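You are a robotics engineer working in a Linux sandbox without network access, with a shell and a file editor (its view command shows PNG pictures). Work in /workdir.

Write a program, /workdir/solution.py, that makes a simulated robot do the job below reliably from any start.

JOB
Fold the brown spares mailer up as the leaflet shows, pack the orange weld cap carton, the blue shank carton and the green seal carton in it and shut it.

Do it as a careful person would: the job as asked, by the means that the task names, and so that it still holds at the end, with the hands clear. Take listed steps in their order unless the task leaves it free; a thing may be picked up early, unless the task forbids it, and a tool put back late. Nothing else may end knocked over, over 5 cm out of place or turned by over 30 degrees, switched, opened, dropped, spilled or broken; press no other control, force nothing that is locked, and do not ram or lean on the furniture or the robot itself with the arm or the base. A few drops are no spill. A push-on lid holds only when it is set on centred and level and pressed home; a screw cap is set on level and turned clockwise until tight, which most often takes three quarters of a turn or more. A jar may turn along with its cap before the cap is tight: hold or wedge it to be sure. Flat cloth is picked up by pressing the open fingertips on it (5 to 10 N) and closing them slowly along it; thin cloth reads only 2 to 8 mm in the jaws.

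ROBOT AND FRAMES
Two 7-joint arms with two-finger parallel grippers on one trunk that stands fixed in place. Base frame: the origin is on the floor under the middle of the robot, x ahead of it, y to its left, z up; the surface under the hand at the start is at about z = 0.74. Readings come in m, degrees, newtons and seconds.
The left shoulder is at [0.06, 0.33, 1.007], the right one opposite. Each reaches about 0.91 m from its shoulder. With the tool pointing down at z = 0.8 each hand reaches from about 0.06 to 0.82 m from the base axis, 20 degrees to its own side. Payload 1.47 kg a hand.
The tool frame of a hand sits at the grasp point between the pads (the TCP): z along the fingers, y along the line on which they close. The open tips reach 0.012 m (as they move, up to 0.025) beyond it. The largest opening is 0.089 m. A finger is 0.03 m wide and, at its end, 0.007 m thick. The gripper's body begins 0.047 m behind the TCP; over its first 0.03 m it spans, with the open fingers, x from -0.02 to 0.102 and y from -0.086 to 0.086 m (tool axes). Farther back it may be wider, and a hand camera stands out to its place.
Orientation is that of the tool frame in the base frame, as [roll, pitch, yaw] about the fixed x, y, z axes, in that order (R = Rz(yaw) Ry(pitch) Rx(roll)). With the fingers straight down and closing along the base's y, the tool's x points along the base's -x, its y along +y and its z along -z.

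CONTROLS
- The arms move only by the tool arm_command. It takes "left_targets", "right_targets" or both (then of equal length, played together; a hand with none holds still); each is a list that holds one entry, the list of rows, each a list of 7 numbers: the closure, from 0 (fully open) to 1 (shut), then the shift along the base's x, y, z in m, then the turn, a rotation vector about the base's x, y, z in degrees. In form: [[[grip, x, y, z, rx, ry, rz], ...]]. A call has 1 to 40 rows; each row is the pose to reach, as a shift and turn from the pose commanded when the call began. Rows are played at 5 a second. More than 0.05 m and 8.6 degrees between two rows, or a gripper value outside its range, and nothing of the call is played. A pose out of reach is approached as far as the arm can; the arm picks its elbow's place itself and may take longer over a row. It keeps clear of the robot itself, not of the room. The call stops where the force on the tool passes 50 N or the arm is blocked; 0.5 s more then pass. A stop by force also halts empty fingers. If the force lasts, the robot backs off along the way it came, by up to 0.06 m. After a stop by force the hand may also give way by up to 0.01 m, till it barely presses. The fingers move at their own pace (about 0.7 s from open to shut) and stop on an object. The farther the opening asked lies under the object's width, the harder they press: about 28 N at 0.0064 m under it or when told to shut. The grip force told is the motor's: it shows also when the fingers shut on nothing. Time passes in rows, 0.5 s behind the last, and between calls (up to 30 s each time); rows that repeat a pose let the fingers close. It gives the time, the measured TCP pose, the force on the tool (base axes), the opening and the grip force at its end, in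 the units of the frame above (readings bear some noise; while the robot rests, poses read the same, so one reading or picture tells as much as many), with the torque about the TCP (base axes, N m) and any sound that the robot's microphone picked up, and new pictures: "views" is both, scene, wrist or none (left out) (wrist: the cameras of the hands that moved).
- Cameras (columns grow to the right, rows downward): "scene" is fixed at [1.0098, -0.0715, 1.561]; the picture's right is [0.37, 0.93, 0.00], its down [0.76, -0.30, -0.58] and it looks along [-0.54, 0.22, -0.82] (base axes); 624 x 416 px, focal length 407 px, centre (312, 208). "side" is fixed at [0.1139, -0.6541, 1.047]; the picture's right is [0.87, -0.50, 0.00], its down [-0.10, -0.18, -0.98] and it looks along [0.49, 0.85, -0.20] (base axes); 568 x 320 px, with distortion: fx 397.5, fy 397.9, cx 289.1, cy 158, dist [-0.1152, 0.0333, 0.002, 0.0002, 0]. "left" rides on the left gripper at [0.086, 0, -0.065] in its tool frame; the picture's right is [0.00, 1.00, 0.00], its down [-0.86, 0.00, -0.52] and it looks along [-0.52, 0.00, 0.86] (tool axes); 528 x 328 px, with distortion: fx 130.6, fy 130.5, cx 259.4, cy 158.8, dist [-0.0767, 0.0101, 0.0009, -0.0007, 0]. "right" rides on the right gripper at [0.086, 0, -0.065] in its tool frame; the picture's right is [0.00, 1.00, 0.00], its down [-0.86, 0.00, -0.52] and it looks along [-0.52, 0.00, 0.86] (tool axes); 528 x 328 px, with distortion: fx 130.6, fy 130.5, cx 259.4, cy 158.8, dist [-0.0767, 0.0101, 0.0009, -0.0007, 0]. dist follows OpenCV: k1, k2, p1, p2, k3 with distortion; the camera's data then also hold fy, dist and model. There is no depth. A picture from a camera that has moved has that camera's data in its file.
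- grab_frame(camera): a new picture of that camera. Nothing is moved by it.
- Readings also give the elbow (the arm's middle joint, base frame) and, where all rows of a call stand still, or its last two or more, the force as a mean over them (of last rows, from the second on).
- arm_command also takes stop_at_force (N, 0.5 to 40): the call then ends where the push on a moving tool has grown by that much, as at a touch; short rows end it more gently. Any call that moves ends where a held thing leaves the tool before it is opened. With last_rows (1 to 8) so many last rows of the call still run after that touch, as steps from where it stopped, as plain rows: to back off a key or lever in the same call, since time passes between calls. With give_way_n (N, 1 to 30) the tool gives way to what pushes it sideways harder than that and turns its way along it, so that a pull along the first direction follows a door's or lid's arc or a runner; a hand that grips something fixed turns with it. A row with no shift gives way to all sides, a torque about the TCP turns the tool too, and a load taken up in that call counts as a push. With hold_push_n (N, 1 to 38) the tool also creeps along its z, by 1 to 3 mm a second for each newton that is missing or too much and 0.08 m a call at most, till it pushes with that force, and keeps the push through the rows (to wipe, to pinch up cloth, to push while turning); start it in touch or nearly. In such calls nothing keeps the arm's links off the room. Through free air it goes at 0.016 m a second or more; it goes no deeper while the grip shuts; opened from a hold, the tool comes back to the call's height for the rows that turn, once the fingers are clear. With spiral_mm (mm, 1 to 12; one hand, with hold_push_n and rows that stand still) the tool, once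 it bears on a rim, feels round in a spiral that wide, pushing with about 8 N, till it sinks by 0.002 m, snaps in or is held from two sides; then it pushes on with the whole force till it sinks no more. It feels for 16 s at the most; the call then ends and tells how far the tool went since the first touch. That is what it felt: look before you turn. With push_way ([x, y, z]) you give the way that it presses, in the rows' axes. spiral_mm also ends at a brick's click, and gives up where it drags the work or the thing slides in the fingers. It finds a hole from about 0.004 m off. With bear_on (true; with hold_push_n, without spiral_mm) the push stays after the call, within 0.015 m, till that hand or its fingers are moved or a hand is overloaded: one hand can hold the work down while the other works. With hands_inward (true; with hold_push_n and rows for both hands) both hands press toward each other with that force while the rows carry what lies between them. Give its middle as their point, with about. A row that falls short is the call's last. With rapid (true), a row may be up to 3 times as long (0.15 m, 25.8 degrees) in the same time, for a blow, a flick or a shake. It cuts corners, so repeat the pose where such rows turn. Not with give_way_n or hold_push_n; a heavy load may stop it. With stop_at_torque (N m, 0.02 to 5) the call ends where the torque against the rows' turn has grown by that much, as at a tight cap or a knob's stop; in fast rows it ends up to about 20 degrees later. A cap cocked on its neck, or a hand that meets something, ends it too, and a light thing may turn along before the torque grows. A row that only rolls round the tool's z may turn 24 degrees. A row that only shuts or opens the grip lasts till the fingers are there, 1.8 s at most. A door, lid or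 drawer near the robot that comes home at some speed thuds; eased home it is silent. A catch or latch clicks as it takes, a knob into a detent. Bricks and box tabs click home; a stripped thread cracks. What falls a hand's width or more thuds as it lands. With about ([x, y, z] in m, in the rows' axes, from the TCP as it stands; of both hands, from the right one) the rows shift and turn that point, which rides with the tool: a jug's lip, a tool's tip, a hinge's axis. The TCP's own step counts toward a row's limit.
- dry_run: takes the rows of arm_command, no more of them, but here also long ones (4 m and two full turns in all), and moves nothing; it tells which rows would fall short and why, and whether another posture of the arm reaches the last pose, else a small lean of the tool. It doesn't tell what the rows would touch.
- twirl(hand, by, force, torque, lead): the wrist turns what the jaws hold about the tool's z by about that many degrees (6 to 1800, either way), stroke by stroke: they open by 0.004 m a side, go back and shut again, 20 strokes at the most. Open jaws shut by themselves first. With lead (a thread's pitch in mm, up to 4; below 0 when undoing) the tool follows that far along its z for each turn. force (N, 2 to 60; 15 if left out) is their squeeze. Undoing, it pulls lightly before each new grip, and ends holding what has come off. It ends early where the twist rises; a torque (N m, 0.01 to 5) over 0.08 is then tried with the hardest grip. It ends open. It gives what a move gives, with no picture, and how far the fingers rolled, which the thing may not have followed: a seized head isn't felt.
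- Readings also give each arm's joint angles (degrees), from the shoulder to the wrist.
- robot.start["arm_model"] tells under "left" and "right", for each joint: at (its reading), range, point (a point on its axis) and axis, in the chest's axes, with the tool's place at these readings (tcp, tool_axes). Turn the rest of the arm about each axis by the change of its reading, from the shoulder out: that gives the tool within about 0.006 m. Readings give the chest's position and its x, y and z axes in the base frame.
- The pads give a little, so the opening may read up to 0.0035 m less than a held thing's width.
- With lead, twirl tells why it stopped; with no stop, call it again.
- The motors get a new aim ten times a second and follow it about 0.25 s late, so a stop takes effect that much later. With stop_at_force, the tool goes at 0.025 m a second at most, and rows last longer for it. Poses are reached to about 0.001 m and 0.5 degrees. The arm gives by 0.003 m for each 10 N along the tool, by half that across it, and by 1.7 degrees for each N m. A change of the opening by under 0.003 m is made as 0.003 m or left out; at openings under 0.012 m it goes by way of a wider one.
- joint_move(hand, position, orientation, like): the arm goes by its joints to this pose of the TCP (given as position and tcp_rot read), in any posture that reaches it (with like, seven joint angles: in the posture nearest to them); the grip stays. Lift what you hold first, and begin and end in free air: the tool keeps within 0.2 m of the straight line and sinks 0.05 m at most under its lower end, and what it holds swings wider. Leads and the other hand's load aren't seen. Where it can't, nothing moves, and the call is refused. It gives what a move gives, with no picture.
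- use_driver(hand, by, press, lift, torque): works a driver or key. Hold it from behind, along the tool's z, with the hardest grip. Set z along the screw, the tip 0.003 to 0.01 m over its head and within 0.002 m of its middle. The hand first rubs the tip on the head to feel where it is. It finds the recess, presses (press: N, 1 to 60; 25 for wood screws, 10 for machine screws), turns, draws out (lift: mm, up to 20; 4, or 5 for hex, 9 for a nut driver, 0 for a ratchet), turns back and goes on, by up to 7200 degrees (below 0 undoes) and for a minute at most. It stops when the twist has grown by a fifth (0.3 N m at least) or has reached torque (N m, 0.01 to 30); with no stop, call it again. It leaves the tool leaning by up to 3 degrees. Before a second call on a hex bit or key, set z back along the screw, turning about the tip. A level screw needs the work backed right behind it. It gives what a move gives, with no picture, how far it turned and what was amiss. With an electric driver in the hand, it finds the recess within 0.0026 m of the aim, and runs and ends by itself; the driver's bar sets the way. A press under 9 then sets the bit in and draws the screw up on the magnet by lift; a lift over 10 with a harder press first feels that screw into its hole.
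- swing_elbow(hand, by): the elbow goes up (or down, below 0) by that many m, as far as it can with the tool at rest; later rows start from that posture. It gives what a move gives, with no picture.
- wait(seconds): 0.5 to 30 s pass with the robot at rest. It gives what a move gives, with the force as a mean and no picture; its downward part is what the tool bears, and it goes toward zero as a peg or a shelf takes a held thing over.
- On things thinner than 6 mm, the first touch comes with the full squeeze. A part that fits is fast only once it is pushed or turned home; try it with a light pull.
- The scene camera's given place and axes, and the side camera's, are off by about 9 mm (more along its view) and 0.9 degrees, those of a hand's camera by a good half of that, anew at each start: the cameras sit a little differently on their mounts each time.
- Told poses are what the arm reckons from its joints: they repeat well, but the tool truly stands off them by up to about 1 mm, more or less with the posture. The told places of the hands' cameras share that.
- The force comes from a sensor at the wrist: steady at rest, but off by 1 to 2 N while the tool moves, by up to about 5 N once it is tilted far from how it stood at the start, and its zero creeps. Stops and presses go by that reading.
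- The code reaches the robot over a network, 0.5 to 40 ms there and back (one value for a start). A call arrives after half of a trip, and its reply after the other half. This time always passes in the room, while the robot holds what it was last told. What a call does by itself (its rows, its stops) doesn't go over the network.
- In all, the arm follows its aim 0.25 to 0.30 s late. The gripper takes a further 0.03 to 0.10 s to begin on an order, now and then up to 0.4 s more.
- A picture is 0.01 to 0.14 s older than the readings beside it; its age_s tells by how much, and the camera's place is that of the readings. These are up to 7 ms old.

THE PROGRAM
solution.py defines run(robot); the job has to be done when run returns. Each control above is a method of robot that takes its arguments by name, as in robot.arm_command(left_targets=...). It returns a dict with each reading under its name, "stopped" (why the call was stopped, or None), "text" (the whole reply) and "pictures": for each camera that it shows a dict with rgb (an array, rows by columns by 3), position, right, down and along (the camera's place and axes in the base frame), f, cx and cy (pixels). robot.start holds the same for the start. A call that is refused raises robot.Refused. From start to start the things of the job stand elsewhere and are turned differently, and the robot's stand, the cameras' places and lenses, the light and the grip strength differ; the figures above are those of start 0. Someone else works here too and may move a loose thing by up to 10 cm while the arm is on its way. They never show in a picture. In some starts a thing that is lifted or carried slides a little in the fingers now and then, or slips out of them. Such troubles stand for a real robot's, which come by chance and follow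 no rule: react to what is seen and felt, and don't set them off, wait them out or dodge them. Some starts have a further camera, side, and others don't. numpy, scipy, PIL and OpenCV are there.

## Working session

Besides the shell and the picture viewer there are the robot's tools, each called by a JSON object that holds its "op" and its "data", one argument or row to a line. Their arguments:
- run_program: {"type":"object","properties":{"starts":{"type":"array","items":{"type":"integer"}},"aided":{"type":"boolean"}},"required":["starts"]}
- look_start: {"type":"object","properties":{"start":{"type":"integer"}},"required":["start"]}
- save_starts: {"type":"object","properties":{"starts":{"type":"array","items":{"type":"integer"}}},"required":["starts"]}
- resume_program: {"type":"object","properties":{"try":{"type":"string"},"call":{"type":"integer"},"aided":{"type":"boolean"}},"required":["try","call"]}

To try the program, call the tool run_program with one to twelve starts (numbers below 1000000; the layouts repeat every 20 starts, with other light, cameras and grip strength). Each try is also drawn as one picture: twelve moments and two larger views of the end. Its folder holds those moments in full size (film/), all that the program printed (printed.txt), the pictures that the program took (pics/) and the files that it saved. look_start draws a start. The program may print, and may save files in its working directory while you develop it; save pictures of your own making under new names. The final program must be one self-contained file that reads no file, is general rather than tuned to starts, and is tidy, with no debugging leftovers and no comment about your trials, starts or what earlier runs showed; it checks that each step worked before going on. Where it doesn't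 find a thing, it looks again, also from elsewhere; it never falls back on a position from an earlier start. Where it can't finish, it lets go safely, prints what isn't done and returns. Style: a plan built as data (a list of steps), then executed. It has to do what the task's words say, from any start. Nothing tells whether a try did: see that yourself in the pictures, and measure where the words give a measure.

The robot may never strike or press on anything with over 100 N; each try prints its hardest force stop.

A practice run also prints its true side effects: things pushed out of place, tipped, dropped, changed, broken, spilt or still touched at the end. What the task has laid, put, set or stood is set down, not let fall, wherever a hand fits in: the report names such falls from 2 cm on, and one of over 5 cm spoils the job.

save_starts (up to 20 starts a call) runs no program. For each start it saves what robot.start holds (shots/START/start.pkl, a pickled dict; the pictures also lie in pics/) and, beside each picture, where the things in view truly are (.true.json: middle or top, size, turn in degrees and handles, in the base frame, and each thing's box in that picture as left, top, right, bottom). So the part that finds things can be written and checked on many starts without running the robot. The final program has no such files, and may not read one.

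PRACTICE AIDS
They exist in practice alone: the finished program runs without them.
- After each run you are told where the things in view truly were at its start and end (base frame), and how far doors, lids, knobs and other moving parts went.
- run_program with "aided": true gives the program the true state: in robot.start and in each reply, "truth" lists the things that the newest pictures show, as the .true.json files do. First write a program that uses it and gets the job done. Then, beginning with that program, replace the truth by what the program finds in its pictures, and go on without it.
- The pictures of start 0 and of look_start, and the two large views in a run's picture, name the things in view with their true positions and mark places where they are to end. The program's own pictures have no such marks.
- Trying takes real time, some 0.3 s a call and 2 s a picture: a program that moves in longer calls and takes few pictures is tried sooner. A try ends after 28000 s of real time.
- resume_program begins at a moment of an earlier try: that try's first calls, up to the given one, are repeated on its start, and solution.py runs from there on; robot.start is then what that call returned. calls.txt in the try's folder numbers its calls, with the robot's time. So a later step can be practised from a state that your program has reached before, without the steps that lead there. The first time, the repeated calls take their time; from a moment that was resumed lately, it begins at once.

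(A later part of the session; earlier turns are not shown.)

```bash
cd /workdir; cat src/sight.py
```

```text
from blank import *

from scipy.optimize import least_squares

MOUNT_SPREAD = np.array([4, 4, 6, .5, .5, .5])
CARTONS = {'blue': (105, 28, 26), 'green': (48, 38, 20), 'orange': (56, 38, 26)}
LOOSE = ['front', 'back', 'lid', 'tuck'] + [(name, side) for name in ('wing', 'front ear', 'back ear') for side in (1, -1)]
CORNERS = np.array([(x, y, z) for x in (-.5, .5) for y in (-.5, .5) for z in (0, 1)])
BODY_SLOPE = .66
AROUND = cos_sin(np.arange(0, 360, 10))


class View:
    """A hand camera's picture, white-balanced on the table, with the camera's place in the table's frame."""

    def __init__(self, hand, picture, top):
        self.hand = hand
        self.place = TO_BASE.T @ picture['position'] * 1000 - [0, 0, top]
        self.axes = TO_BASE.T @ np.array([picture[k] for k in ('right', 'down', 'along')]).T
        self.focal = np.array([picture['f'], picture.get('fy', picture['f'])])
        self.centre = np.array([picture['cx'], picture['cy']])
        self.distortion = np.array(picture.get('dist', np.zeros(5)), float)
        rgb = picture['rgb'].astype(np.float32) + 3
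        upper = rgb[:len(rgb) * 2 // 3].reshape(-1, 3)
        pale = upper[(upper.min(1) > .72 * upper.max(1)) & (upper.max(1) > 90)]
        self.rgb = rgb / (np.median(pale, 0) if len(pale) else np.float32(180))
        red, green, blue = cv2.split(cv2.GaussianBlur(self.rgb, (3, 3), .6))
        level = (red + green + blue) / 3 + .15
        rosy, sunny = (red - green) / level, (green - blue) / level
        self.dark = self.rgb.max(2) < .3
        self.dark[int(self.centre[1] + BODY_SLOPE * self.focal[1]):] = True
        self.brown = (rosy + sunny > .17) & (sunny > .7 * rosy) & (sunny < 2.2 * rosy)
        warm = rosy - .8 * sunny
        redder = (rosy - 1.2 * sunny > .055) | (warm > .07 + (np.median(warm[self.brown]) if self.brown.sum() > 1500 else .02))
        deeper = (red > .6) & (rosy + sunny > .5) & (rosy > .5 * sunny)
        self.colours = {'orange': (red - green > .09) & (sunny > -.02) & (redder | deeper),
                        'green': (rosy < -.07) & (sunny > -.02), 'blue': (sunny < -.17) & (rosy < 0)}
        self.evidence = np.where(self.dark, 0, np.where(self.brown, 1, -1)).astype(np.float32)
        self.card = self.rgb[..., 0] - self.rgb[..., 2]

    def patches(self, colour):
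        """The pixels of each patch of this colour."""
        mask = cv2.filter2D(np.uint8(self.colours[colour]), -1, np.ones((3, 3))) * self.colours[colour] > 2
        count, labels, stats, _ = cv2.connectedComponentsWithStats(cv2.dilate(np.uint8(mask), np.ones((5, 5))))
        return [np.argwhere((labels == i) & mask)[:, ::-1] for i in range(1, count) if 90 < stats[i, 4] < 20000]

    def ground(self, pixel, mount, z):
        """Where a pixel's ray meets the height z, and the size of a pixel there."""
        place, axes = self.frame(mount)
        flat = cv2.undistortPoints(np.array([[(pixel - self.centre) / self.focal]]), np.eye(3), self.distortion)
        ray = axes @ [*flat[0, 0], 1]
        depth = (z - place[2]) / min(ray[2], -.01)
        return (place + depth * ray)[:2], depth / self.focal[0]

    def frame(self, mount):
        return self.place + self.axes @ mount[:3], self.axes @ cv2.Rodrigues(np.radians(mount[3:]))[0]

    def project(self, points, mount):
        place, axes = self.frame(mount)
        local = (points - place) @ axes
        x, y = np.moveaxis(np.clip(local[..., :2] / np.maximum(local[..., 2:], 1), -4, 4), -1, 0)
        k1, k2, p1, p2, k3 = self.distortion
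        r = x * x + y * y
        radial = 1 + r * (k1 + r * (k2 + r * k3))
        return np.stack([x * radial + 2 * p1 * x * y + p2 * (r + 2 * x * x),
                         y * radial + 2 * p2 * x * y + p1 * (r + 2 * y * y)], -1) * self.focal + self.centre


def sample(image, pixels):
    """The image at a grid of pixel places; 0 outside it."""
    return cv2.remap(image.astype(np.float32), pixels.astype(np.float32), None, cv2.INTER_LINEAR)


def rim(outline, step):
    corners = np.array(outline, float)
    return np.vstack([np.linspace(a, b, int(np.ceil(np.hypot(*b - a) / step)), endpoint=False)
                      for a, b in zip(corners, np.roll(corners, -1, 0))])


RIMS = {name: rim(panel[3], 5) for name, panel in PANELS.items()}
RIM_ENDS = np.cumsum([len(r) for r in RIMS.values()])


def card_rims(box, angles):
    """The rims of all panels in the table's frame, and the panels' normals there."""
    places = panel_places(angles)
    yaw = cv2.Rodrigues(np.radians([0., 0., box[2]]))[0]
    points = [np.c_[r, np.full(len(r), HINGE_Z)] @ places[n][0].T + places[n][1] for n, r in RIMS.items()]
    normals = [np.tile(places[n][0][:, 2], (len(r), 1)) for n, r in RIMS.items()]
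    return np.vstack(points) @ yaw.T + [box[0], box[1], 0], np.vstack(normals) @ yaw.T


def silhouette(view, faces, zoom):
    mask = np.zeros(np.multiply(view.dark.shape, zoom), np.uint8)
    for pixels in faces:
        for outline in np.split(np.int32(((pixels + .5) * zoom - .5) * 16), RIM_ENDS[:-1]):
            cv2.fillPoly(mask, [outline], 1, shift=4)
    return mask


def outline_matches(view, mount, box, angles, reach):
    """For rim points on the card's silhouette: their index, face, outward normal and the edge seen near them."""
    points, normals = card_rims(box, angles)
    faces = [view.project(points + face * CARD / 2 * normals, mount) for face in (-1, 1)]
    mask = silhouette(view, faces, 4)
    along = np.vstack([np.roll(p, -1, 0) - np.roll(p, 1, 0) for p in np.split(faces[0], RIM_ENDS[:-1])])
    out = along[:, ::-1] * [1, -1] / (np.hypot(*along.T)[:, None] + 1e-9)
    index, out = np.tile(np.arange(len(points)), 2), np.vstack([out, -out])
    face = np.where(np.sum((faces[1] - faces[0])[index] * out, 1) > 0, 1, -1)
    pixels = np.where(face[:, None] > 0, faces[1][index], faces[0][index])
    beyond = pixels[:, None] + out[:, None] * np.array([.6, 2, 4])[:, None]
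    keep = (sample(mask, (beyond + .5) * 4 - .5).max(1) < .5) & (np.abs(pixels / view.dark.shape[::-1] - .5).max(1) < .48)
    if not keep.any():
        return index[keep], face[keep], out[keep], pixels[keep], 0
    index, face, out, pixels = index[keep], face[keep], out[keep], pixels[keep]
    offsets = np.arange(-reach - 2, reach + 2.1, .5)
    lines = pixels[:, None] + out[:, None] * offsets[:, None]
    card, evidence = sample(view.card, lines), sample(view.evidence, lines)
    drop = (card[:, :-8] - card[:, 8:]) * (evidence[:, :-8] > .5) * (evidence[:, 8:] < -.5)
    best = np.argmax(drop * (1 - .3 * np.abs(offsets[4:-4]) / reach), 1)
    step = np.take_along_axis(card, best[:, None] + np.arange(9), 1)
    share = (step - step[:, -1:]) / np.maximum(step[:, :1] - step[:, -1:], 1e-3)
    seen = pixels + out * (offsets[best] + (np.clip(share, 0, 1).sum(1) - .5) / 2)[:, None]
    good = drop[np.arange(len(best)), best] > .08
    return index[good], face[good], out[good], seen[good], int(np.sum(evidence[:, len(offsets) // 2] != 0))


class Sight:
    """What is known of the mailer (its frame and its creases' angles) and of the cameras' mounts."""

    def __init__(self):
        self.mounts = {hand: np.zeros(6) for hand in HANDS}
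        self.box = np.array([0., 500, 0])
        self.angles = {}

    def overlap(self, views, box, angles):
        """How much more brown than other colours the card would cover in this state."""
        points = card_rims(box, angles)[0]
        return sum(np.sum(v.evidence * silhouette(v, [v.project(points, self.mounts[v.hand])], 1)) for v in views)

    def search(self, views, reach, turn):
        """Tries frames round the last known one and keeps that in which the card covers the most brown."""
        points = card_rims(np.zeros(3), self.angles)[0]
        points = np.vstack([(.85 * p + .15 * p.mean(0))[::7] for p in np.split(points, RIM_ENDS[:-1])])
        for step, yaw_step in ((20, 9), (5, 3)):
            shifts = np.arange(-reach, reach + 1, step)
            spots = np.stack(np.meshgrid(shifts, shifts, 0), -1).reshape(-1, 1, 3) + [*self.box[:2], 0]
            frames = []
            for yaw in self.box[2] + np.arange(-turn, turn + 1, yaw_step):
                places = spots + np.c_[turned(points[:, :2], yaw), points[:, 2]]
                score = sum(sample(v.evidence, v.project(places, self.mounts[v.hand])).sum(1) for v in views)
                frames.append(np.array([*spots[np.argmax(score), 0, :2], wrap(yaw)]))
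            self.box = max(frames, key=lambda frame: self.overlap(views, frame, self.angles))
            reach, turn = step, yaw_step

    def scan(self, views, crease, reach):
        """Tries other angles of a crease; of those that look alike, keeps the nearest to the expected one."""
        expected = self.angles.get(crease, 0)
        angles = np.unique(np.clip(expected + np.arange(-reach, reach + 1., 4), -40, 130))
        scores = np.array([self.overlap(views, self.box, {**self.angles, crease: a}) for a in angles])
        self.angles[crease] = angles[np.argmax(scores - np.abs(angles - expected))]

    def measure(self, views, before, expected):
        """Finds the frame and the creases' angles, of which some may have changed. Returns the share that fits."""
        guesses = [{**before, **{c: before.get(c, 0) + part * (a - before.get(c, 0)) for c, a in expected.items()}}
                   for part in (1, .5, 0)]
        loose = LOOSE if guesses[0] else []
        for reach, turn in ((0, 0), (120, 36)):
            self.angles = guesses[0]
            self.search(views, reach, turn)
            for _ in range(2):
                self.angles = dict(max(guesses, key=lambda g: self.overlap(views, self.box, g) + 30 * (g is guesses[0])))
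                for crease in [*expected, *loose]:
                    self.scan(views, crease, 132 if crease in expected else 32)
                share = self.fit(views, loose)
            if share > .65:
                break
        return share

    def on_table(self, view, image, spots):
        return sample(image, view.project(np.dstack([spots, np.zeros(spots.shape[:2])]), self.mounts[view.hand]))

    def table_edge(self, views, outward, depths, across):
        """How far in the direction outward the pale table top ends."""
        spots = depths[:, None, None] * np.array(outward) + across[:, None] * np.abs(outward[::-1])
        drop = np.zeros(len(depths))
        for view in views:
            pale = self.on_table(view, np.where(view.brown, np.nan, view.rgb.min(2)), spots)
            step = pale[:-8] - pale[8:]
            drop[4:-4] += np.nansum(np.clip(step, 0, .6) * (pale[8:] > 0) * (pale[8:] < .5), 1)
        peak = np.clip(drop - .6 * drop.max(), 0, None) * (np.abs(depths - depths[np.argmax(drop)]) < 8)
        return float(peak @ depths / peak.sum()) if drop.max() > 5 else None

    def find_carton(self, views, name, bounds):
        """The carton of this colour whose outline fits best: its frame, and its length, width and height as it lies."""
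        def misses(x, size, view, reaches):
            corners = np.c_[turned(CORNERS[:, :2] * size[:2], x[2]) + x[:2], CORNERS[:, 2] * size[2] + 1]
            return (view.project(corners, self.mounts[view.hand]) @ AROUND).max(0) - reaches

        length, width, height = CARTONS[name]
        found = []
        for view in views:
            for pixels in view.patches(name):
                middle, scale = view.ground(pixels.mean(0), self.mounts[view.hand], height / 2)
                if not (np.all(middle > bounds[0]) and np.all(middle < bounds[1])
                        and .5 * width < np.ptp(pixels, axis=0).max() * scale < 2 * length):
                    continue
                reaches = (pixels @ AROUND).max(0) + .3
                for doubt, size in ((0, (length, width, height)), (.5, (length, height, width)), (.5, (width, height, length))):
                    for yaw in (0, 60, 120):
                        fit = least_squares(misses, [*middle, yaw], args=(np.array(size), view, reaches), max_nfev=20)
                        found.append((np.sqrt(np.mean(fit.fun ** 2) + .3) * scale + doubt, fit.x, np.array(size)))
        return min(found, key=lambda f: f[0]) if found else None

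    def fit(self, views, creases=(), calibrate=False, reaches=(8, 5, 3, 2, 2)):
        """Fits the frame, these creases and, if asked, the mounts to the card's edges. Returns the share that fits."""
        def unpack(x):
            mounts = dict(zip(HANDS, x[-12:].reshape(2, 6))) if calibrate else self.mounts
            return x[:3], {**self.angles, **dict(zip(creases, x[3:]))}, mounts

        def misses(x):
            box, angles, mounts = unpack(x)
            points, normals = card_rims(box, angles)
            return np.concatenate([
                np.sum(out * (v.project(points[i] + face[:, None] * CARD / 2 * normals[i], mounts[v.hand]) - seen), 1)
                for v, (i, face, out, seen, _) in zip(views, matches)])

        x = np.array([*self.box, *[self.angles.get(c, 0.) for c in creases]], float)
        prior, spread = x.copy(), np.array([100, 100, 30, *[3] * len(creases)], float)
        if calibrate:
            x = np.r_[x, self.mounts['left'], self.mounts['right']]
            prior, spread = np.r_[prior, np.zeros(12)], np.r_[spread, MOUNT_SPREAD, MOUNT_SPREAD]
        for reach in reaches:
            box, angles, mounts = unpack(x)
            matches = [outline_matches(v, mounts[v.hand], box, angles, reach) for v in views]
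            miss = misses(x)
            slopes = np.array([(misses(x + step) - miss) / .1 for step in np.eye(len(x)) * .1]).T
            change = np.zeros(len(x))
            for _ in range(6):
                weighted = slopes.T / (1 + ((miss + slopes @ change) / (reach / 4)) ** 2)
                change = -np.linalg.solve(weighted @ slopes + np.diag(spread ** -2), weighted @ miss + (x - prior) / spread ** 2)
            x = x + change
        self.box, self.angles, self.mounts = unpack(x)
        self.miss, self.matches = misses(x), matches
        return np.sum(np.abs(misses(x)) < 1) / max(60, sum(m[-1] for m in matches))
```

```bash
cd /workdir; cat src/fold.py
```

```text
from sight import *

DWELL = 30
HOOK_X = 55.
STAND_Y = 160.


def pushing(angle, length, lean, depth, near=7, far=-7):
    """Where the tips stand (outward, up; from the hinge) when a finger holds a panel at angle by its free edge.

    The hand leans outward by lean. The finger's two faces are near and far ahead of the hand's middle,
    and it reaches depth past the edge."""
    along, normal = cos_sin(angle), cos_sin(angle - 90)
    shank, ahead = cos_sin(90 - lean), cos_sin(180 - lean)
    tip = length * along + CARD / 2 * normal - depth * (shank if angle < 90 - lean else along)
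    return tip + normal * max(0, (near - far) * normal @ ahead) - near * ahead + [0, HINGE_Z]


def girth(cam, lean, direction):
    """How far the shut finger tips stand out from their middle in a direction."""
    return np.abs(direction @ attitude(cam, lean)[:2, :2]) @ [15, 7]


def astride(x, z, width):
    """The pose with a finger on either side of the right wall."""
    return pose(x, -8, z, 270, (0, -5), width)


class Folder:
    """The hands' work on the card, written in the mailer's own frame."""

    def __init__(self, robot):
        self.robot, self.arms, self.sight = robot, Arms(robot), Sight()
        self.edge = None

    @property
    def cramped(self):
        """Whether only a steep finger fits between the table's edge and the robot's stand."""
        return self.edge < STAND_Y + 62

    def go(self, speed=200, hold=0, feel=None, side=1, **paths):
        """Moves hands in the box's frame. For side -1, paths and hands are mirrored."""
        paths = {h if side > 0 else HANDS[h == 'left']:
                 [placed(mirrored(p, side), self.sight.box) for p in np.atleast_2d(path)] for h, path in paths.items()}
        return self.arms.move(paths, speed, hold, feel)

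    def aim(self, hand, side=1):
        return mirrored(placed(self.arms.aim[hand if side > 0 else HANDS[hand == 'left']], inverse(self.sight.box)), side)

    def rise(self, hand, z, side=1):
        p = self.aim(hand, side)
        return shifted(p, z=max(0, z - p[2]))

    def stand_by(self, left, right, side=1):
        """Brings the hands to either side of the box, with their cameras toward these azimuths."""
        for hand in HANDS:
            if abs(self.arms.reply[hand + '_joint angles'][2]) > 60:
                p = self.arms.aim[hand]
                high = pose(-270 if hand == 'left' else 270, self.sight.box[1], 260, p[3], width=p[6])
                self.arms.move({hand: [shifted(p, z=max(0, 110 - p[2])), shifted(high, z=-130), high]})
                self.arms.swing(hand, high)
        self.go(side=side, **{h: [self.rise(h, 110, side), pose(x, 0, 110, self.aim(h, side)[3], width=self.aim(h, side)[6]),
                                  pose(x, 0, 110, cam)] for h, x, cam in (('left', -250, left), ('right', 250, right))})
        self.arms.take_stock()

    def hold_down(self, p, side=1):
        """Presses the left hand (mirrored: the right) on the card with its tips."""
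        self.go(left=shifted(p, z=25), side=side)
        inward = placed(mirrored(pose(-330, 60, 0, 0), side), inverse(self.sight.box))[:2] * [side, 1] - p[:2]
        self.go(left=[shifted(p, z=4), p, shifted(p, *3.5 * inward / np.hypot(*inward), -11)], speed=40, hold=1, side=side)

    def hold_chain(self, side):
        self.hold_down(standing(-172, 0, CARD, 180, (-12, 0), 80), side)

    def bearing(self, angle, hinge, length):
        """The pose in which the nearer finger bears the free edge of the card, turned up by angle about y = hinge."""
        steep, wide = (self.cramped * np.interp(length * np.radians(angle), rise, [1, 0]) for rise in ([3, 24], [24, 42]))
        lean, width = 35 - 20 * steep, 30 + 36 * wide
        out, up = pushing(angle, length, lean, np.interp(angle, [30, 90], [16, 11]) - 3 * steep, -width / 2, -width / 2 - 7)
        return pose(HOOK_X, hinge - out + 2.5 * steep, up, 180, (0, -lean), width)

    def way_under(self):
        """The way from above to under the edge that overhangs the table."""
        steps = [(-12, 50), (-11.4, 10.6), (-6.4, 10.1), (-3, 0), (0, 0)] if self.cramped else [(-22, 50), (-18, -2), (0, -1)]
        return [shifted(self.bearing(0, -BASE_Y, WALL), y=y, z=z) for y, z in steps]

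    def hook_under(self, holder):
        """The left hand holds the card down, the right gets a finger under the front wall's edge."""
        way = self.way_under()
        self.stand_by(90, 180)
        self.go(left=shifted(holder, z=70), right=[pose(150, -60, 90, 180), way[0]])
        self.hold_down(holder)
        self.go(right=way[1:], speed=15 if self.cramped else 60)
        self.note('hooked')

    def crease_back(self):
        """Holds the back wall down and tips the base up by its overhanging front edge."""
        def tipped(*angles):
            return [self.bearing(a, BASE_Y, 2 * BASE_Y + WALL) for a in angles]

        holder = standing(-30, 73, CARD, 90, (0, 28), OPEN)
        self.hook_under(holder)
        self.go(right=tipped(*range(0, 17, 2)), speed=30)
        self.note('lifted')
        self.go(right=tipped(*range(20, 89, 4)), speed=100)
        self.note('tipped')
        self.go(right=tipped(*range(84, 35, -6)))
        self.go(left=[shifted(holder, z=30), pose(-30, 85, 120, 90, (0, 5), OPEN)])
        self.note('holder off')
        self.go(right=tipped(32, 26, 20), speed=100)
        self.go(right=tipped(*range(16, 0, -2)) + self.way_under()[-2::-1], speed=40)

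    def stand_front(self):
        """Holds the base down, lifts the front wall by its edge and folds it over, so that it springs back upright."""
        def raised(*angles):
            return [self.bearing(a, -BASE_Y, WALL) for a in angles]

        def pushed(angle, reach, depth=0):
            out, up = pushing(angle, reach, 25, depth)
            return pose(HOOK_X, -BASE_Y - out, up, 180, (0, -25))

        self.hook_under(standing(-36, 17, CARD, 90, (0, -4), OPEN))
        self.go(right=raised(*range(0, 106, 5)), speed=30)
        self.note('raised')
        back = raised(85, 70, 55, 48)
        self.go(right=back + [shifted(back[-1], y=-25, z=25)])
        over = [pushed(a, WALL, 12) for a in (40, 50, 60, 75, 90, 105, 120)] + [pushed(140, 38), pushed(160, 35)]
        self.go(right=[shifted(over[0], y=-25, z=15), shifted(over[0], y=-12)], hold=2)
        self.go(right=over + [pushed(166, 35)], speed=60, hold=DWELL)
        self.note('pressed')
        self.go(right=over[:2:-1] + [shifted(over[3], y=-15, z=30), pose(130, -90, 130, 180)], speed=120)
        self.go(left=self.rise('left', 130))

    def stand_back(self):
        """Holds a side panel down and folds the lid and back wall over, so that they spring back upright."""
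        def pushed(angle, reach):
            out, up = reach * cos_sin(angle) + CARD / 2 * cos_sin(angle - 90)
            far = np.interp(reach, [60, 176], [0, 1])
            return pose(80 * far - 40, BASE_Y + out + 7, HINGE_Z + up - (24 if angle <= 90 else 0), 0,
                        (15 * far, 10 - 10 * far))

        self.stand_by(180, 0)
        self.hold_chain(1)
        up = [pushed(a, 200) for a in range(30, 91, 10)]
        over = [pushed(a, 176) for a in (100, 110, 122)] + [pushed(126, 110), pushed(124, 46), pushed(145, 42)]
        self.go(right=[shifted(up[0], x=120, y=12, z=60), shifted(up[0], y=12, z=60), shifted(up[0], y=12)])
        self.go(right=up + over, speed=150)
        self.go(right=pushed(168, 38), speed=40, hold=DWELL)
        self.note('pressed')
        self.go(right=over[::-1] + up[:-4:-1] + [shifted(up[-3], y=10, z=45), shifted(up[-3], x=170, y=10, z=45)])
        self.go(left=self.rise('left', 70), right=pose(210, 0, 70, 0))

    def square_up(self):
        """Pushes the box away from the edge by its front wall, which also sets it straight."""
        def both(y, z):
            return dict(left=pose(-68, y, z, 180, (-5, 0)), right=pose(68, y, z, 0, (5, 0)))

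        self.stand_by(180, 0)
        self.go(**both(-86, 85))
        self.go(**both(-86, 14), speed=60)
        self.sight.box = np.array([self.sight.box[0], max(self.sight.box[1] + 14, 400), 0])
        self.go(**both(-69, 14), speed=50)
        self.go(**both(-86, 85))

    def fold_ears(self, side):
        """Holds the far side panel down and folds the two ears over, keeping clear of the lid's wing."""
        def pushed(end, angle, cam, lean):
            along, normal = cos_sin(angle) * [1, -end], cos_sin(angle - 90) * [1, -end]
            spot = np.interp(angle, [0, 90], [41, 34]) * along + (girth(cam, lean, normal) + CARD / 2) * normal
            return pose(*spot + [EAR_X, end * (BASE_Y + 3)], 24, cam, lean)

        angles = range(0, 145, 12)
        back = [pushed(1, a, 8, (34, np.interp(a, [0, 110], [0, -28]))) for a in angles]
        front = [pushed(-1, a, 25, (4, -4)) for a in angles]
        self.stand_by(180, 8, side)
        self.hold_chain(side)
        for path, y in ((back, 34), (front, -38)):
            self.go(right=[shifted(path[0], x=70, y=y, z=55), shifted(path[0], x=60, y=y, z=10)], side=side)
            self.go(right=[shifted(path[0], y=y)] + path, speed=70, hold=DWELL, side=side)
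            self.note('pressed')
            self.go(right=path[:3:-1] + [shifted(path[4], x=50, z=20), shifted(path[4], x=70, z=60)], speed=120, side=side)
        self.go(left=self.rise('left', 90, side), side=side)

    def roll_side(self, side):
        """Grips the far side, rolls a side panel over its ears and locks it."""
        grip = pose(-EAR_X, 0, 18, -90, (0, -8))
        angles = self.sight.angles
        curled = angles.get(('outer', side), 0) > 20 and angles['top', side] + angles['inner', side] > 45
        self.stand_by(-90, 270 if curled else 200, side)
        self.go(left=shifted(grip, z=60, width=34), side=side)
        self.go(left=shifted(grip, width=34), speed=50, side=side)
        self.go(left=grip, hold=3, side=side)
        self.go(left=shifted(grip, z=-10), speed=20, hold=2, side=side)
        (self.close_side if curled else self.raise_side)(grip, side)
        self.ease_holder(side)
        self.go(right=[astride(78, 45, 36), astride(78, 22, 36)], speed=40, hold=10, side=side)
        self.ease_holder(side)
        self.lock_side(side)
        self.go(left=shifted(self.aim('left', side), width=34), hold=2, side=side)
        self.go(left=self.rise('left', 80, side), side=side)

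    def ease_holder(self, side):
        """Leaves only a light press on the far side: more would tip the front and back walls into the way."""
        rise = np.clip((self.arms.force(HANDS[side < 0])[2] - 1.5) / 1.9, -2, 12)
        self.go(left=shifted(self.aim('left', side), z=rise), speed=20, hold=1, side=side)

    def raise_side(self, grip, side):
        """Lifts the box to get a finger under the flat side panel, and folds that up and over."""
        def pushed(hinge, length, angle, lean, cam):
            half = girth(cam, (0, 0), [1, 0])
            out, up = np.add(hinge, pushing(angle, length, lean, 14, half, -half))
            return pose(out, -8, up, cam, (lean, 0))

        start = pushed((BASE_X, 0), 106.7, 18, 38, 200)
        self.go(right=shifted(start, x=35, z=70), side=side)
        self.go(left=shifted(grip, z=10) + [0, 0, 0, 0, -6, 0, 0], right=shifted(start, x=35), speed=50, side=side)
        self.go(right=start, speed=80, side=side)
        self.go(left=shifted(grip, z=-6), speed=50, side=side)
        self.go(right=[pushed((BASE_X, 0), 106.7, a, np.interp(a, [40, 85], [38, 5]), np.interp(a, [55, 95], [200, 270]))
                       for a in range(20, 96, 5)], speed=90, side=side)
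        self.go(right=shifted(self.aim('right', side), x=20, width=40), speed=25, hold=1, side=side)
        self.go(right=[shifted(pushed((BASE_X - 3, 53), 50, a, 0, 270), x=20, width=40) for a in range(105, 166, 15)],
                speed=70, side=side)

    def close_side(self, grip, side):
        """Pushes a side panel that has sprung half open upright with one finger, while the other reaches over it."""
        def pushed(angle, width):
            out, up = pushing(angle, 53, 25, 14, -width / 2, -width / 2 - 7)
            return pose(BASE_X + out, -8, up, 270, (25, -5), width)

        self.go(left=shifted(grip, z=-6), right=shifted(pushed(35, 80), x=15, z=70), side=side)
        self.go(right=[shifted(pushed(35, 80), x=15)] + [pushed(a, 80) for a in range(35, 91, 5)], speed=50, side=side)
        self.go(right=pushed(90, 46), speed=12, hold=1, side=side)

    def lock_side(self, side):
        """Pinches the inner wall upright, strokes it down till its tabs are in their slots, and presses it home."""
        def go(path, speed, hold=0):
            self.go(right=path, speed=speed, hold=hold, side=side)

        hand, home = HANDS[side > 0], self.arms.clicks + 2
        for _ in range(4):
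            go(astride(83, 13, 26), 20)
            go([astride(89, 19, 14), astride(89.5, 22, 5)], 8, 5)
            self.note('pinch')
            if self.arms.width(hand) > 11.5:
                continue
            for z in (10, 6, 2, -2):
                if self.arms.clicks < home and self.arms.force(hand)[2] < 32:
                    go(astride(89.5, z, 5), 10, 1)
            self.note('stroked')
            z = self.arms.measured(hand)[2]
            go(astride(89.5, z, 5), 20, 1)
            go(astride(89.5, z, 19), 20, 3)
            if self.arms.reply[hand + '_grip_force'] < .8:
                break
        else:
            raise Trouble('the inner wall does not stay upright')
        go([astride(90, 66, 30), astride(89, 66, 0)], 80, 2)
        go(astride(89, 56, 0), 40)
        for z in (42, 38):
            go(astride(89, z, 0), 15, 3)
            self.note('top')
            if self.arms.clicks >= home or self.arms.force(hand)[2] > 35:
                break
        go(astride(89, 70, 0), 100)

    def fold_tuck(self, most=150):
        """Grips the lid by its left wing and folds the tuck flap over."""
        def pushed(angle):
            lean = np.interp(angle, [60, 150], [0, -28])
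            out, up = pushing(90 + angle, 44, lean, 12)
            return pose(15, BASE_Y + out, TUCK_Y - BASE_Y + up, 180, (0, lean))

        grip = pose(-72, BASE_Y, 97, 180, (-50, 0))
        outside = shifted(grip, x=-70, z=58, width=44)
        path = [pushed(a) for a in np.linspace(0, most, 12)]
        self.stand_by(180, 180)
        self.go(left=outside, right=[pose(250, 0, 240, 180), shifted(path[0], y=25, z=50)])
        self.go(left=shifted(grip, width=44), right=shifted(path[0], y=25), speed=60)
        self.go(left=grip, hold=3)
        self.note('pinched')
        self.go(right=path, speed=60, hold=DWELL)
        self.note('pressed')
        self.go(right=path[:5:-1] + [shifted(path[6], y=-10, z=60)], speed=100)
        self.go(left=shifted(grip, width=44), hold=2)
        self.go(left=outside, right=pose(250, 0, 220, 180), speed=120)

    def fold_wing(self, side, most=163):
        """Grips the front wall and folds a wing over, low down and under the tuck flap."""
        def pushed(angle):
            along, normal = cos_sin(-angle), cos_sin(90 - angle)
            cam, lean = -15, (np.interp(angle, [0, 100], [28, 45]), np.interp(angle, [20, 130], [12, -20]))
            spot = 28 * along + (girth(cam, lean, normal) + CARD / 2) * normal
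            return pose(*spot + [WING_X, BASE_Y], 87, cam, lean)

        grip = pose(-50, -BASE_Y, 30, 180, (-18, -8))
        path = [pushed(a) for a in np.linspace(0, most, 12)]
        self.stand_by(180, -15, side)
        self.go(left=shifted(grip, x=-10, y=-5, z=40, width=26), right=[shifted(path[0], x=90, y=20), shifted(path[0], x=45, y=20)], side=side)
        self.go(left=shifted(grip, width=26), right=shifted(path[0], y=20), speed=50, side=side)
        self.go(left=grip, hold=3, side=side)
        self.go(right=path[:5], speed=60, side=side)
        self.note('half')
        self.go(right=path[5:], speed=60, hold=DWELL, side=side)
        self.note('pressed')
        self.go(right=path[:4:-1] + [shifted(path[5], x=70)], speed=100, side=side)
        self.go(left=shifted(grip, width=26), hold=2, side=side)
        self.go(left=shifted(grip, x=-10, y=-5, z=40, width=26), side=side)

    def shut(self):
        """One hand presses the box down. Of the other, one finger lowers the lid and one steers the tuck flap in."""
        def outside(lid, reach, tuck=0, beyond=0):
            return ([BASE_Y, LID_Y - BASE_Y + HINGE_Z] + reach * cos_sin(90 + lid)
                    + beyond * cos_sin(90 + lid + tuck) + CARD / 2 * cos_sin(lid + tuck))

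        def lowering(lid, lean, width, reach=63):
            return pose(15, *outside(lid, reach) - width / 2 * cos_sin(lean), 180, (0, -lean), width)

        def steering(lid, tuck):
            span = outside(lid, 63) - outside(lid, TUCK_Y - LID_Y, tuck, 27)
            return lowering(lid, np.degrees(np.arctan2(span[1], span[0])), np.hypot(*span))

        holder = pose(100.5, 0, 50, 0, (30, 0), 72)
        start = self.sight.angles['lid']
        swing = [lowering(a, np.interp(a, [0, 60], [-18, -4]), 84, np.interp(a, [0, 60], [82, 63]))
                 for a in range(int(np.clip(start - 10, 0, 60)), 61, 6)]
        self.stand_by(180, 0)
        self.go(left=[pose(-250, 0, 200, 180), shifted(swing[0], y=14, z=70)], right=[shifted(holder, x=50, z=40), shifted(holder, x=4, z=15)])
        self.go(left=shifted(swing[0], y=14), right=shifted(holder, z=3), speed=60)
        self.go(right=shifted(holder, x=-2, z=-9), speed=20, hold=1)
        self.note('held', ('left', 'right'))
        self.go(left=swing, speed=60)
        self.note('lid', ('left',))
        if start < 74:
            self.go(left=[steering(60, a) for a in range(60, 113, 4)], speed=20, hold=3)
            self.note('vee', ('left',))
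            self.go(left=[steering(a, 112) for a in (64, 68, 71)], speed=20, hold=1)
            self.note('in', ('left',))
            lean, width = -self.aim('left')[5], self.aim('left')[6]
            self.go(left=[lowering(71 + i * .7, lean - i, width + 3.5 * i) for i in range(1, 12)], speed=20)
            self.note('free', ('left',))
        self.go(left=[lowering(a, 3, self.aim('left')[6]) for a in (82, 86, 90, 93)], speed=20, hold=5)
        self.note('down', ('left',))
        self.go(left=self.rise('left', 120), speed=60)
        self.go(right=[shifted(holder, z=5), shifted(holder, x=50, z=60)], speed=60)
```

```bash
cd /workdir; cat src/job.py
```

```text
from collections import namedtuple
from contextlib import suppress
from itertools import product

from fold import *

WORK_X = -20.
REACH = 705.
MIDDLE = np.array([0, 44])
SLOTS = {'blue': (0, -15), 'green': (35, 25), 'orange': (-33, 25)}


def middle(frame):
    """The point about which the flat blank turns in the least room."""
    return frame[:2] + turned(MIDDLE, frame[2])


def footprint(frame, size):
    return turned(rim(CORNERS[[0, 2, 6, 4], :2] * size[:2], 12), frame[2]) + frame[:2]


def gap(points, others):
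    return np.linalg.norm(points[:, None] - others, axis=2).min(initial=1000)


def cage(corners, frame, play, z):
    """The two hands' poses with their shut fingers in two inner corners of the flat blank.

    A hand leans in where the way is long, and out near its shoulder, where an upright finger would judder."""
    c, s = np.abs(cos_sin(frame[2]))
    spots = frame[:2] + turned(corners + np.sign(corners) * [play + 15 * c + 7 * s, play + 15 * s + 7 * c], frame[2])
    far = np.hypot(*(spots * [[-1, 1], [1, 1]] - SHOULDER).T)
    leans = np.clip((420 - far) / 8.5, 0, 20) * (corners[:, 1].min() < 0) - np.maximum(0, far - REACH) / 3.5
    return [standing(*spot, z, cam, (0, lean)) for spot, cam, lean in zip(spots, (180, 0), leans)]


def within_hand(points, p):
    """Whether any of these points lies within the fingers, the body or the camera of a hand at the pose p."""
    x, y, up = ((points - p[:3]) @ attitude(p[3], p[4:6]) * [1, 1, -1]).T
    y, half = np.abs(y), p[6] / 2
    return np.any((up > 0) & (np.abs(x) < 18) & (y > half - 5) & (y < half + 12)
                  | (up > 55) & (np.abs(x) < 35) & (y < 53 + .75 * half)
                  | (up > 95) & (np.abs(x) < 58) & (y < 55) | (up > 85) & (np.abs(x - 60) < 58) & (y < 24))


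class Job(Folder):
    """Finds the things, brings the blank to the table's edge and carries the cartons."""

    def __init__(self, robot):
        super().__init__(robot)
        self.cartons = {}
        self.parking = np.zeros((0, 2))
        self.carrier = None
        self.right_end = None

    def views(self, hands=HANDS):
        return [View(h, self.robot.grab_frame(camera=h)['pictures'][h], self.arms.top) for h in hands]

    def either_side(self, x, y, z, out, cam=0, lean=0):
        """Brings the open hands to either side of a point and takes their pictures."""
        paths = {}
        for hand, side in zip(HANDS, (-1, 1)):
            p, q = self.arms.aim[hand], shifted(mirrored(pose(out, y, z, cam, (lean, 0), OPEN), side), x=x)
            high = max(p[2], z)
            paths[hand] = [shifted(p, z=max(0, min(high, 130) - p[2])), shifted(q, z=high - z), q]
        self.arms.move(paths)
        self.arms.take_stock()
        return self.views()

    def overview(self, x=0, y=0):
        return self.either_side(x, y + 480, 260, 270, 90) + self.either_side(x, y + 400, 260, 270)

    def over_blank(self, cam=0):
        x, y = middle(self.sight.box)
        return self.either_side(x, np.clip(y, 330, self.edge + 250), 120, 160, cam, 10 * (cam == 0))

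    def survey(self):
        """Finds the blank from high up, and the height of the table by touch."""
        for hand, side in sorted(zip(HANDS, (-1, 1)), key=lambda pair: -pair[1] * self.arms.aim[pair[0]][0]):
            self.arms.swing(hand, mirrored(pose(270, 400, 260, 0), side))
        views = self.overview()
        self.sight.search(views, 300, 180)
        if self.sight.fit(views, calibrate=True) < .6:
            raise Trouble('the blank is not to be seen')
        self.find_table(views)
        panels = [p.mean(0) for p in np.split(card_rims(self.sight.box, {})[0], RIM_ENDS[:-1]) if len(p) > 55]
        touch = pose(*min(panels, key=lambda p: np.hypot(p[0], p[1] - 350))[:2], 0, 0)
        self.arms.move({'right': [shifted(touch, z=140), shifted(touch, z=45)]})
        view, = self.views(['right'])
        on_card = self.sight.on_table(view, view.brown, np.array([[touch[:2]]])).item() > .5
        felt = self.arms.move({'right': [shifted(touch, z=-30)]}, speed=15, feel=4)
        top = self.arms.top + self.arms.aim['right'][2] - CARD * on_card
        if not felt or abs(top - TABLE_TOP) > 15:
            raise Trouble('the table is not felt where it should be')
        self.arms.top = top
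        self.arms.aim = {h: self.arms.measured(h) for h in HANDS}

    def find_table(self, views):
        front = self.sight.table_edge(views, (0, -1), np.arange(-480., -150), np.arange(-400., 300, 5))
        if front is None:
            raise Trouble("the table's edge is not to be seen")
        self.edge = -front
        self.right_end = self.sight.table_edge(views, (1, 0), np.arange(250., 700), self.edge + np.arange(10., 350, 5)) or 500

    def calibrate(self):
        """Finds how the cameras sit on the hands from views of the blank, and then the table's edge and the cartons."""
        high = self.overview()
        self.sight.search(high, 120, 36)
        low = self.over_blank(90) + self.over_blank()
        if self.sight.fit(high + low, calibrate=True, reaches=(8, 8, 5, 3, 2, 2)) < .8:
            raise Trouble('the blank is not seen well')
        self.find_table(high + low)
        for name in CARTONS:
            if not self.spot(high + low, name):
                self.find(name)

    def spot(self, views, name, near=None):
        """Looks for a carton in these views, on the whole table or near a point."""
        bounds = ([-620, self.edge - 10], [self.right_end + 10, self.edge + 480]) if near is None else (near - 125, near + 125)
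        found = self.sight.find_carton(views, name, bounds)
        if found is None or found[0] > 9:
            return False
        frame, size = found[1:]
        before = self.cartons.get(name, [frame])[0][2]
        self.cartons[name] = np.array([*frame[:2], before + wrap(frame[2] - before, 180)]), size
        return True

    def find(self, name):
        """Looks for a carton over the whole table, from one place after another."""
        for x, y in ((0, 0), (-130, 0), (100, 0), (0, 100), (0, -80)):
            if self.spot(self.overview(x, y), name):
                return
        raise Trouble(f'the {name} carton is not to be seen')

    def look(self, expected=None):
        """Finds the mailer again from close by and measures its creases, of which some are expected at new angles."""
        before, expected = self.sight.angles, expected or {}
        for attempt in range(4):
            box, self.sight.angles = self.sight.box, {**before, **expected}
            if attempt == 2:
                self.sight.search(self.overview(), 200, 45 if self.sight.angles else 180)
            views = self.beside_box() if self.sight.angles and abs(self.sight.box[2]) < 30 else self.over_blank()
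            share = self.sight.measure(views, before, expected)
            self.looked(views, share)
            if share > .55 and np.hypot(*(self.sight.box - box)[:2]) < 20:
                return views
        raise Trouble('the mailer is not to be seen')

    def beside_box(self):
        if max(abs(self.aim(h)[0]) < 150 or abs(self.aim(h)[3] - cam) > 40 for h, cam in zip(HANDS, (180, 0))):
            self.stand_by(180, 0)
        x, y, _ = self.sight.box
        tall = self.sight.angles.get('tuck', 0) > 40 > self.sight.angles.get('lid', 0)
        return self.either_side(x, max(y, 300), 230 if tall else 110, 170, 0, 10)

    def room(self, points):
        """How far these points lie outside of where the blank will pass and the hands will work."""
        outline = card_rims(self.sight.box, {})[0][::3, :2]
        way = np.linspace(0, self.turning_point() - middle(self.sight.box), 8)
        return min(gap(points, np.vstack(outline + way[:, None])) - 35, np.abs(points[:, 0] - WORK_X).min() - 270)

    def turning_point(self):
        return np.array([WORK_X, max(self.edge + 150, 360)])

    def others(self, name):
        return np.vstack([footprint(*carton) for other, carton in self.cartons.items() if other != name])

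    def misplaced(self, name):
        """Whether a carton is in the way, or is not easy to take where it lies."""
        frame, size = self.cartons[name]
        points = footprint(frame, size)
        return gap(frame[None, :2], self.parking) > 12 and (
            self.room(points) < 0 or gap(points, self.others(name)) < 35 or frame[1] > self.edge + 250
            or np.hypot(abs(frame[0]) - SHOULDER[0], frame[1] - SHOULDER[1]) > 570)

    def hand_for(self, name):
        return HANDS[int(self.cartons[name][0][0] > self.sight.box[0])]

    def turns(self, name):
        return range(-540, 541, 180 if self.cartons[name][1][0] > 70 else 90)

    def grip(self, name, turn, lean):
        """The pose that holds a carton, with the camera turned so far from its long side; lean goes by the camera."""
        frame, size = self.cartons[name]
        span = size[0] if turn % 180 else size[1]
        return placed(pose(0, 0, max(size[2] - 13, 10), turn, turned(lean, turn), span), frame)

    def obstacles(self, name):
        """Points on the mailer and on the tops of the other cartons."""
        panels = np.split(card_rims(self.sight.box, self.sight.angles)[0], RIM_ENDS[:-1])
        tops = self.others(name)
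        return np.vstack([*panels, *[(p + p.mean(0)) / 2 for p in panels], np.c_[tops, np.full(len(tops), 26)]])

    def best_grip(self, name, hand, turns, leans):
        """The turn and lean that keep the hand off everything, its wrist untwisted and its camera off the leaflet."""
        def awkward(way):
            grip = self.grip(name, *way)
            roll = abs(bearing_and_roll(hand, grip)[1])
            hits = sum(within_hand(obstacles, shifted(grip, z=z, width=grip[6] + 12)) for z in (0, 30, 65))
            return (roll + 20 * max(0, roll - 150) + abs(grip[3] - self.arms.aim[hand][3]) / 5 + np.abs(way[1]) @ [2, 8]
                    + 500 * hits + 3 * max(0, grip[1] + (112 + 1.7 * way[1][0]) * cos_sin(grip[3])[1] - self.edge - 390))

        obstacles = self.obstacles(name)
        return min(product(turns, leans), key=awkward)

    def by_box(self, name):
        """Whether a carton lies in the folded box or close by it."""
        return bool(self.sight.angles.get('back', 0) > 60 and abs(self.cartons[name][0][0] - self.sight.box[0]) < 190)

    def take(self, name, hand, turns, leans):
        """Looks at a carton from just above, grips it lightly and lifts it. Returns the pose that held it."""
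        height, by_box = 65, self.by_box(name)
        for _ in range(5):
            turn, lean = self.best_grip(name, hand, turns, leans)
            grip, now = self.grip(name, turn, lean), self.arms.aim[hand]
            over = shifted(grip, z=height, width=grip[6] + 12 if by_box else OPEN)
            free = [self.sight.box[0] + (250 if hand == 'right' else -250) if by_box else grip[0], grip[1], 120]
            detour = [shifted(now, z=max(0, 110 - now[2])), np.r_[free, now[3:]], np.r_[free, over[3:]]]
            self.arms.move({hand: detour * int(np.abs(over - now).max() > 20) + [over]})
            if self.spot(self.views([hand]), name, grip[:2]):
                self.spotted(name)
                if self.by_box(name) > by_box:
                    raise Trouble(f'the {name} carton lies by the box')
                if np.abs(self.grip(name, turn, lean) - grip).max() < 7:
                    break
            elif height == 65:
                height = 100
            else:
                self.find(name)
                raise Trouble(f'the {name} carton is not where it was')
        else:
            raise Trouble(f'the {name} carton is not seen well')
        grip = self.grip(name, turn, lean)
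        wide, tight = grip[6] + (12 if by_box else 16), grip[6] - 3
        self.arms.move({hand: [shifted(grip, z=50 if by_box else 24, width=wide)]}, speed=80)
        if self.arms.move({hand: [shifted(grip, width=wide)]}, feel=5):
            raise Trouble(f'a finger met something at the {name} carton')
        self.arms.move({hand: [shifted(grip, width=tight)]}, hold=3)
        self.note('gripped', (hand,))
        self.carrier = hand
        self.carry(name, hand, [shifted(grip, z=36, width=tight)])
        return shifted(grip, width=tight)

    def carry(self, name, hand, path):
        self.arms.move({hand: path}, speed=120)
        if self.arms.reply[hand + '_grip_force'] < 2:
            self.carrier = None
            self.let_go()
            if not self.spot(self.views([hand]), name, self.arms.aim[hand][:2]):
                self.find(name)
            raise Trouble(f'the {name} carton slipped out of the hand')

    def put(self, name, hand, place, yaw):
        """Lowers the carton till it touches and lets go, unless it meets something on the way. Tells whether it did."""
        self.carry(name, hand, [shifted(place, z=30)])
        self.arms.move({hand: [shifted(place, z=-1.5)]}, speed=20, feel=3)
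        self.note('put', (hand,))
        if self.arms.aim[hand][2] > place[2] + 14:
            return False
        self.carrier = None
        self.cartons[name] = np.array([*place[:2], yaw]), self.cartons[name][1]
        free = shifted(self.arms.aim[hand], z=1.5, width=place[6] + 12)
        self.arms.move({hand: [shifted(free, width=place[6]), free]}, hold=2)
        self.arms.move({hand: [shifted(free, z=70)]}, speed=80)
        self.arms.take_stock()
        self.spotted(name)
        return True

    def bring(self, name, hand, grip, way, place, yaw):
        """Carries a carton along a way to a place; if that is not free, back to where it was."""
        self.carry(name, hand, way)
        if not self.put(name, hand, place, yaw):
            self.carry(name, hand, way[::-1] + [shifted(grip, z=36)])
            self.put(name, hand, grip, self.cartons[name][0][2])
            raise Trouble(f'the place for the {name} carton is not free')

    def park(self, name):
        """Sets a carton down on the nearest free spot at the side of the table."""
        def crowded(spot):
            points = footprint(spot, size)
            return max(0, 12 - self.room(points), 55 - gap(points, self.others(name)))

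        hand = self.hand_for(name)
        frame, size = self.cartons[name]
        spots = [np.array([x, y, 90]) for y in np.arange(self.edge + 70, min(self.edge + 275, 590), 25)
                 for x in (range(-460, -300, 20) if hand == 'left' else range(260, int(self.right_end) - 30, 10))]
        spot = min(spots, key=lambda s: 100 * crowded(s) + np.hypot(*(s - frame)[:2]))
        if crowded(spot) > 35:
            raise Trouble(f'there is no room for the {name} carton')
        self.either_side(0, 400, 130, 300)
        grip = self.take(name, hand, self.turns(name), [(0, 0)])
        place = np.r_[spot[:2], grip[2], 90 + wrap(round(grip[3] - self.cartons[name][0][2]), 180), grip[4:]]
        self.bring(name, hand, grip, [shifted(place, z=36)], place, 90)
        self.parking = np.vstack([self.parking, spot[:2]])

    def slide(self, corners, frames):
        """Sets a finger on the table in each of two inner corners of the flat blank, and slides it through the frames."""
        def go(stations, speed, feel=None):
            return self.arms.move(dict(zip(HANDS, zip(*[cage(corners, *s) for s in stations]))), speed, feel=feel)

        first, last = frames[0], frames[-1]
        go([(first, 12, 100), (first, 12, 32)], 200)
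        if go([(first, 12, 5)], 25, feel=5):
            raise Trouble('a finger met something beside the blank')
        go([(first, 10, -2.2), (first, 1.2, -2.2)], 20)
        go([(frame, 1.2, -2.2) for frame in frames], 35)
        go([(last, 1.2, 1), (last, 6, 2), (last, 8, 70)], 100)
        self.sight.box = last

    def stroke(self, diagonal, goal):
        """The way toward the goal with the fingers on one diagonal of the blank: its drawbacks, corners and frames."""
        def off_table(frame, pairs, play, margin):
            return max(0, self.edge + margin - min(p[1] for pair in pairs for p in cage(pair, frame, play, 0)))

        box = self.sight.box
        line = wrap(box[2] + 21 * diagonal, 180)
        end = np.clip(0, box[2] - line - 65, box[2] - line + 65)
        corners = np.outer([-1, 1], [140.5, 52 * diagonal]) * np.sign(cos_sin(box[2] + 21 * diagonal)[0])
        centre = self.turning_point() if abs(box[2]) > 15 else middle(goal)
        frames = [np.array([*(centre - turned(MIDDLE, a)), a]) for a in np.linspace(box[2], end, int(abs(box[2] - end) / 5) + 2)]
        frames = [f + [0, off_table(f, [corners, corners * [1, -1]] if end else [corners], 1.2, 17), 0] for f in frames]
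        lean = max(-p[5] for p in cage(corners, box, 12, 0))
        unsafe = off_table(box, [corners], 12, 0) > 0 or abs(line) > 85
        return (unsafe, lean > 10, abs(end), abs(line) > 40, -diagonal * box[2]), corners, [box] + frames + [goal] * int(end == 0)

    def at_edge(self, fold):
        """Moves cartons aside, turns and slides the blank till its front wall overhangs the table's edge, and folds."""
        goal = np.array([WORK_X, self.edge + BASE_Y + WALL - (6 if self.cramped else 20), 0])
        for _ in range(14):
            views = self.look()
            box = self.sight.box
            if np.all(np.abs(box - goal + [0, HOOK_X * np.radians(box[2]), 0]) < [15, 1.8 if self.cramped else 4, 2]):
                return fold(self)
            for name, (frame, _) in self.cartons.items():
                if self.misplaced(name):
                    self.spot(views, name, frame[:2])
            in_the_way = [name for name in CARTONS if self.misplaced(name)]
            if in_the_way:
                self.attempt(self.park, in_the_way[0])
            elif np.all(np.abs(box - goal) < [15, 40, 5]):
                corners = np.array([[-146, 49.8], [146, 49.8]]) * [1, np.sign(box[1] - goal[1])]
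                self.attempt(self.slide, corners, [box, np.array([box[0], goal[1], 0])])
            else:
                strokes = [self.stroke(diagonal, goal + [0, 8, 0]) for diagonal in (1, -1)]
                self.attempt(self.slide, *min(strokes, key=lambda stroke: stroke[0])[1:])
        raise Trouble("the blank does not come to the table's edge")

    def fetch(self, name):
        """Takes a carton that lies in the box or by it, and sets it down well beside it."""
        hand = self.hand_for(name)
        self.stand_by(180, 0)
        grip = self.take(name, hand, self.turns(name), list(product((0, 20, 35), (0, 9, -9))))
        place = np.r_[self.sight.box[:2] + [215 if hand == 'right' else -215, -25], grip[2:]]
        way = [shifted(grip, z=62), np.r_[place[0], grip[1], grip[2] + 62, grip[3:]], shifted(place, z=36)]
        self.bring(name, hand, grip, way, place, self.cartons[name][0][2])

    def pack(self, name):
        """Lays a carton in its place in the box, with the hand leaning away from the lid."""
        if self.by_box(name):
            self.fetch(name)
        hand = self.hand_for(name)
        side = 1 if hand == 'right' else -1
        across = CARTONS[name][0] > 70
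        self.stand_by(180, 0)
        grip = self.take(name, hand, range(-540 if across else -450, 541, 180), [(0 if across else 20, 0)])
        cam, lean = (0, (0, -9)) if across else (270, (0, -20))
        slot = pose(side * SLOTS[name][0], SLOTS[name][1], CARD + grip[2] + 2 * across, cam, lean, grip[6])
        outside = pose(220, -40, grip[2] + 30, cam * 2 / 3, (-20 * (not across), 0), grip[6])
        over = [np.r_[175, slot[1] - 15, slot[2] + 58, slot[3:]], np.r_[120, slot[1], slot[2] + 58, slot[3:]], shifted(slot, z=58)]
        outside, slot, *over = [placed(mirrored(p, side), self.sight.box) for p in (outside, slot, *over)]
        self.bring(name, hand, grip, [np.r_[grip[:2], outside[2:]], outside] + over, slot, self.sight.box[2])
        self.go(**{hand: [shifted(self.aim(hand), y=-30, z=20), shifted(self.aim(hand), x=side * 150, y=-40, z=20)]})

    def let_go(self):
        """Sets down what is carried, opens the fingers a little and draws the hands back along their length."""
        self.arms.aim = {h: self.arms.measured(h, width=p[6] if h == self.carrier else None) for h, p in self.arms.aim.items()}
        with suppress(Trouble, self.robot.Refused):
            if self.carrier:
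                p = self.arms.aim[self.carrier]
                self.arms.move({self.carrier: [shifted(p, z=5 - p[2])]}, feel=3)
            self.arms.move({h: [shifted(p, width=min(OPEN, p[6] + 12 * (p[6] > 2)))] for h, p in self.arms.aim.items()}, hold=2)
        self.carrier = None
        with suppress(Trouble, self.robot.Refused):
            self.arms.move({h: [shifted(p, *attitude(p[3], p[4:6])[:, 2] * -70 * (p[2] < 200))]
                            for h, p in self.arms.aim.items()}, speed=60)

    def attempt(self, action, *args):
        """Runs an action and tells whether it came to its end; if not, lets go."""
        try:
            action(*args)
        except (Trouble, self.robot.Refused) as trouble:
            print(f'Trouble: {trouble}')
            self.let_go()
            return False
        return True

    def carry_out(self, step):
        """Does a step and checks it, again if need be. Tells whether it worked."""
        for slack in (0, 3, 6, 6):
            worked = self.attempt(step.action, self, *step.args)
            if step.creases is not None and not self.attempt(self.look, {c: aim for c, (aim, _, _) in step.creases.items()}):
                return False
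            if step.creases:
                worked = all(low - slack <= self.sight.angles[c] <= high + slack for c, (_, low, high) in step.creases.items())
            if worked:
                return True
        return False


Step = namedtuple('Step', 'what action args creases', defaults=((), None))
SIDES = {'right': 1, 'left': -1}

PLAN = [
    Step('find the blank and the table', Job.survey),
    Step('calibrate the cameras and find the cartons', Job.calibrate),
    Step('crease the back wall', Job.at_edge, (Job.crease_back,), {'back': (40, 25, 110)}),
    Step('stand the front wall up', Job.at_edge, (Job.stand_front,), {'front': (85, 70, 105)}),
    Step('stand the back wall up', Job.stand_back, (), {'back': (85, 70, 105)}),
    Step('push the box away from the edge', Job.square_up, (), {}),
    *[Step(f'fold the {word} ears in', Job.fold_ears, (side,),
           {('front ear', side): (85, 60, 130), ('back ear', side): (85, 60, 130)}) for word, side in SIDES.items()],
    *[Step(f'roll the {word} side wall over its ears', Job.roll_side, (side,),
           {('outer', side): (90, 80, 135), ('top', side): (92, 0, 180), ('inner', side): (87, 0, 180)}) for word, side in reversed(SIDES.items())],
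    *[Step(f'pack the {name} carton', Job.pack, (name,), {}) for name in CARTONS],
    Step('fold the tuck flap', Job.fold_tuck, (), {'tuck': (80, 70, 100)}),
    *[Step(f'fold the {word} wing', Job.fold_wing, (side,), {('wing', side): (90, 84, 104)}) for word, side in SIDES.items()],
    Step('shut the lid', Job.shut, (), {'lid': (90, 85, 130)}),
]


def run(robot):
    job = Job(robot)
    for done, step in enumerate(PLAN):
        if not job.carry_out(step):
            print('Not done: ' + '; '.join(left.what for left in PLAN[done:]) + '.')
            return
    print('The mailer is folded, packed and shut.')
```

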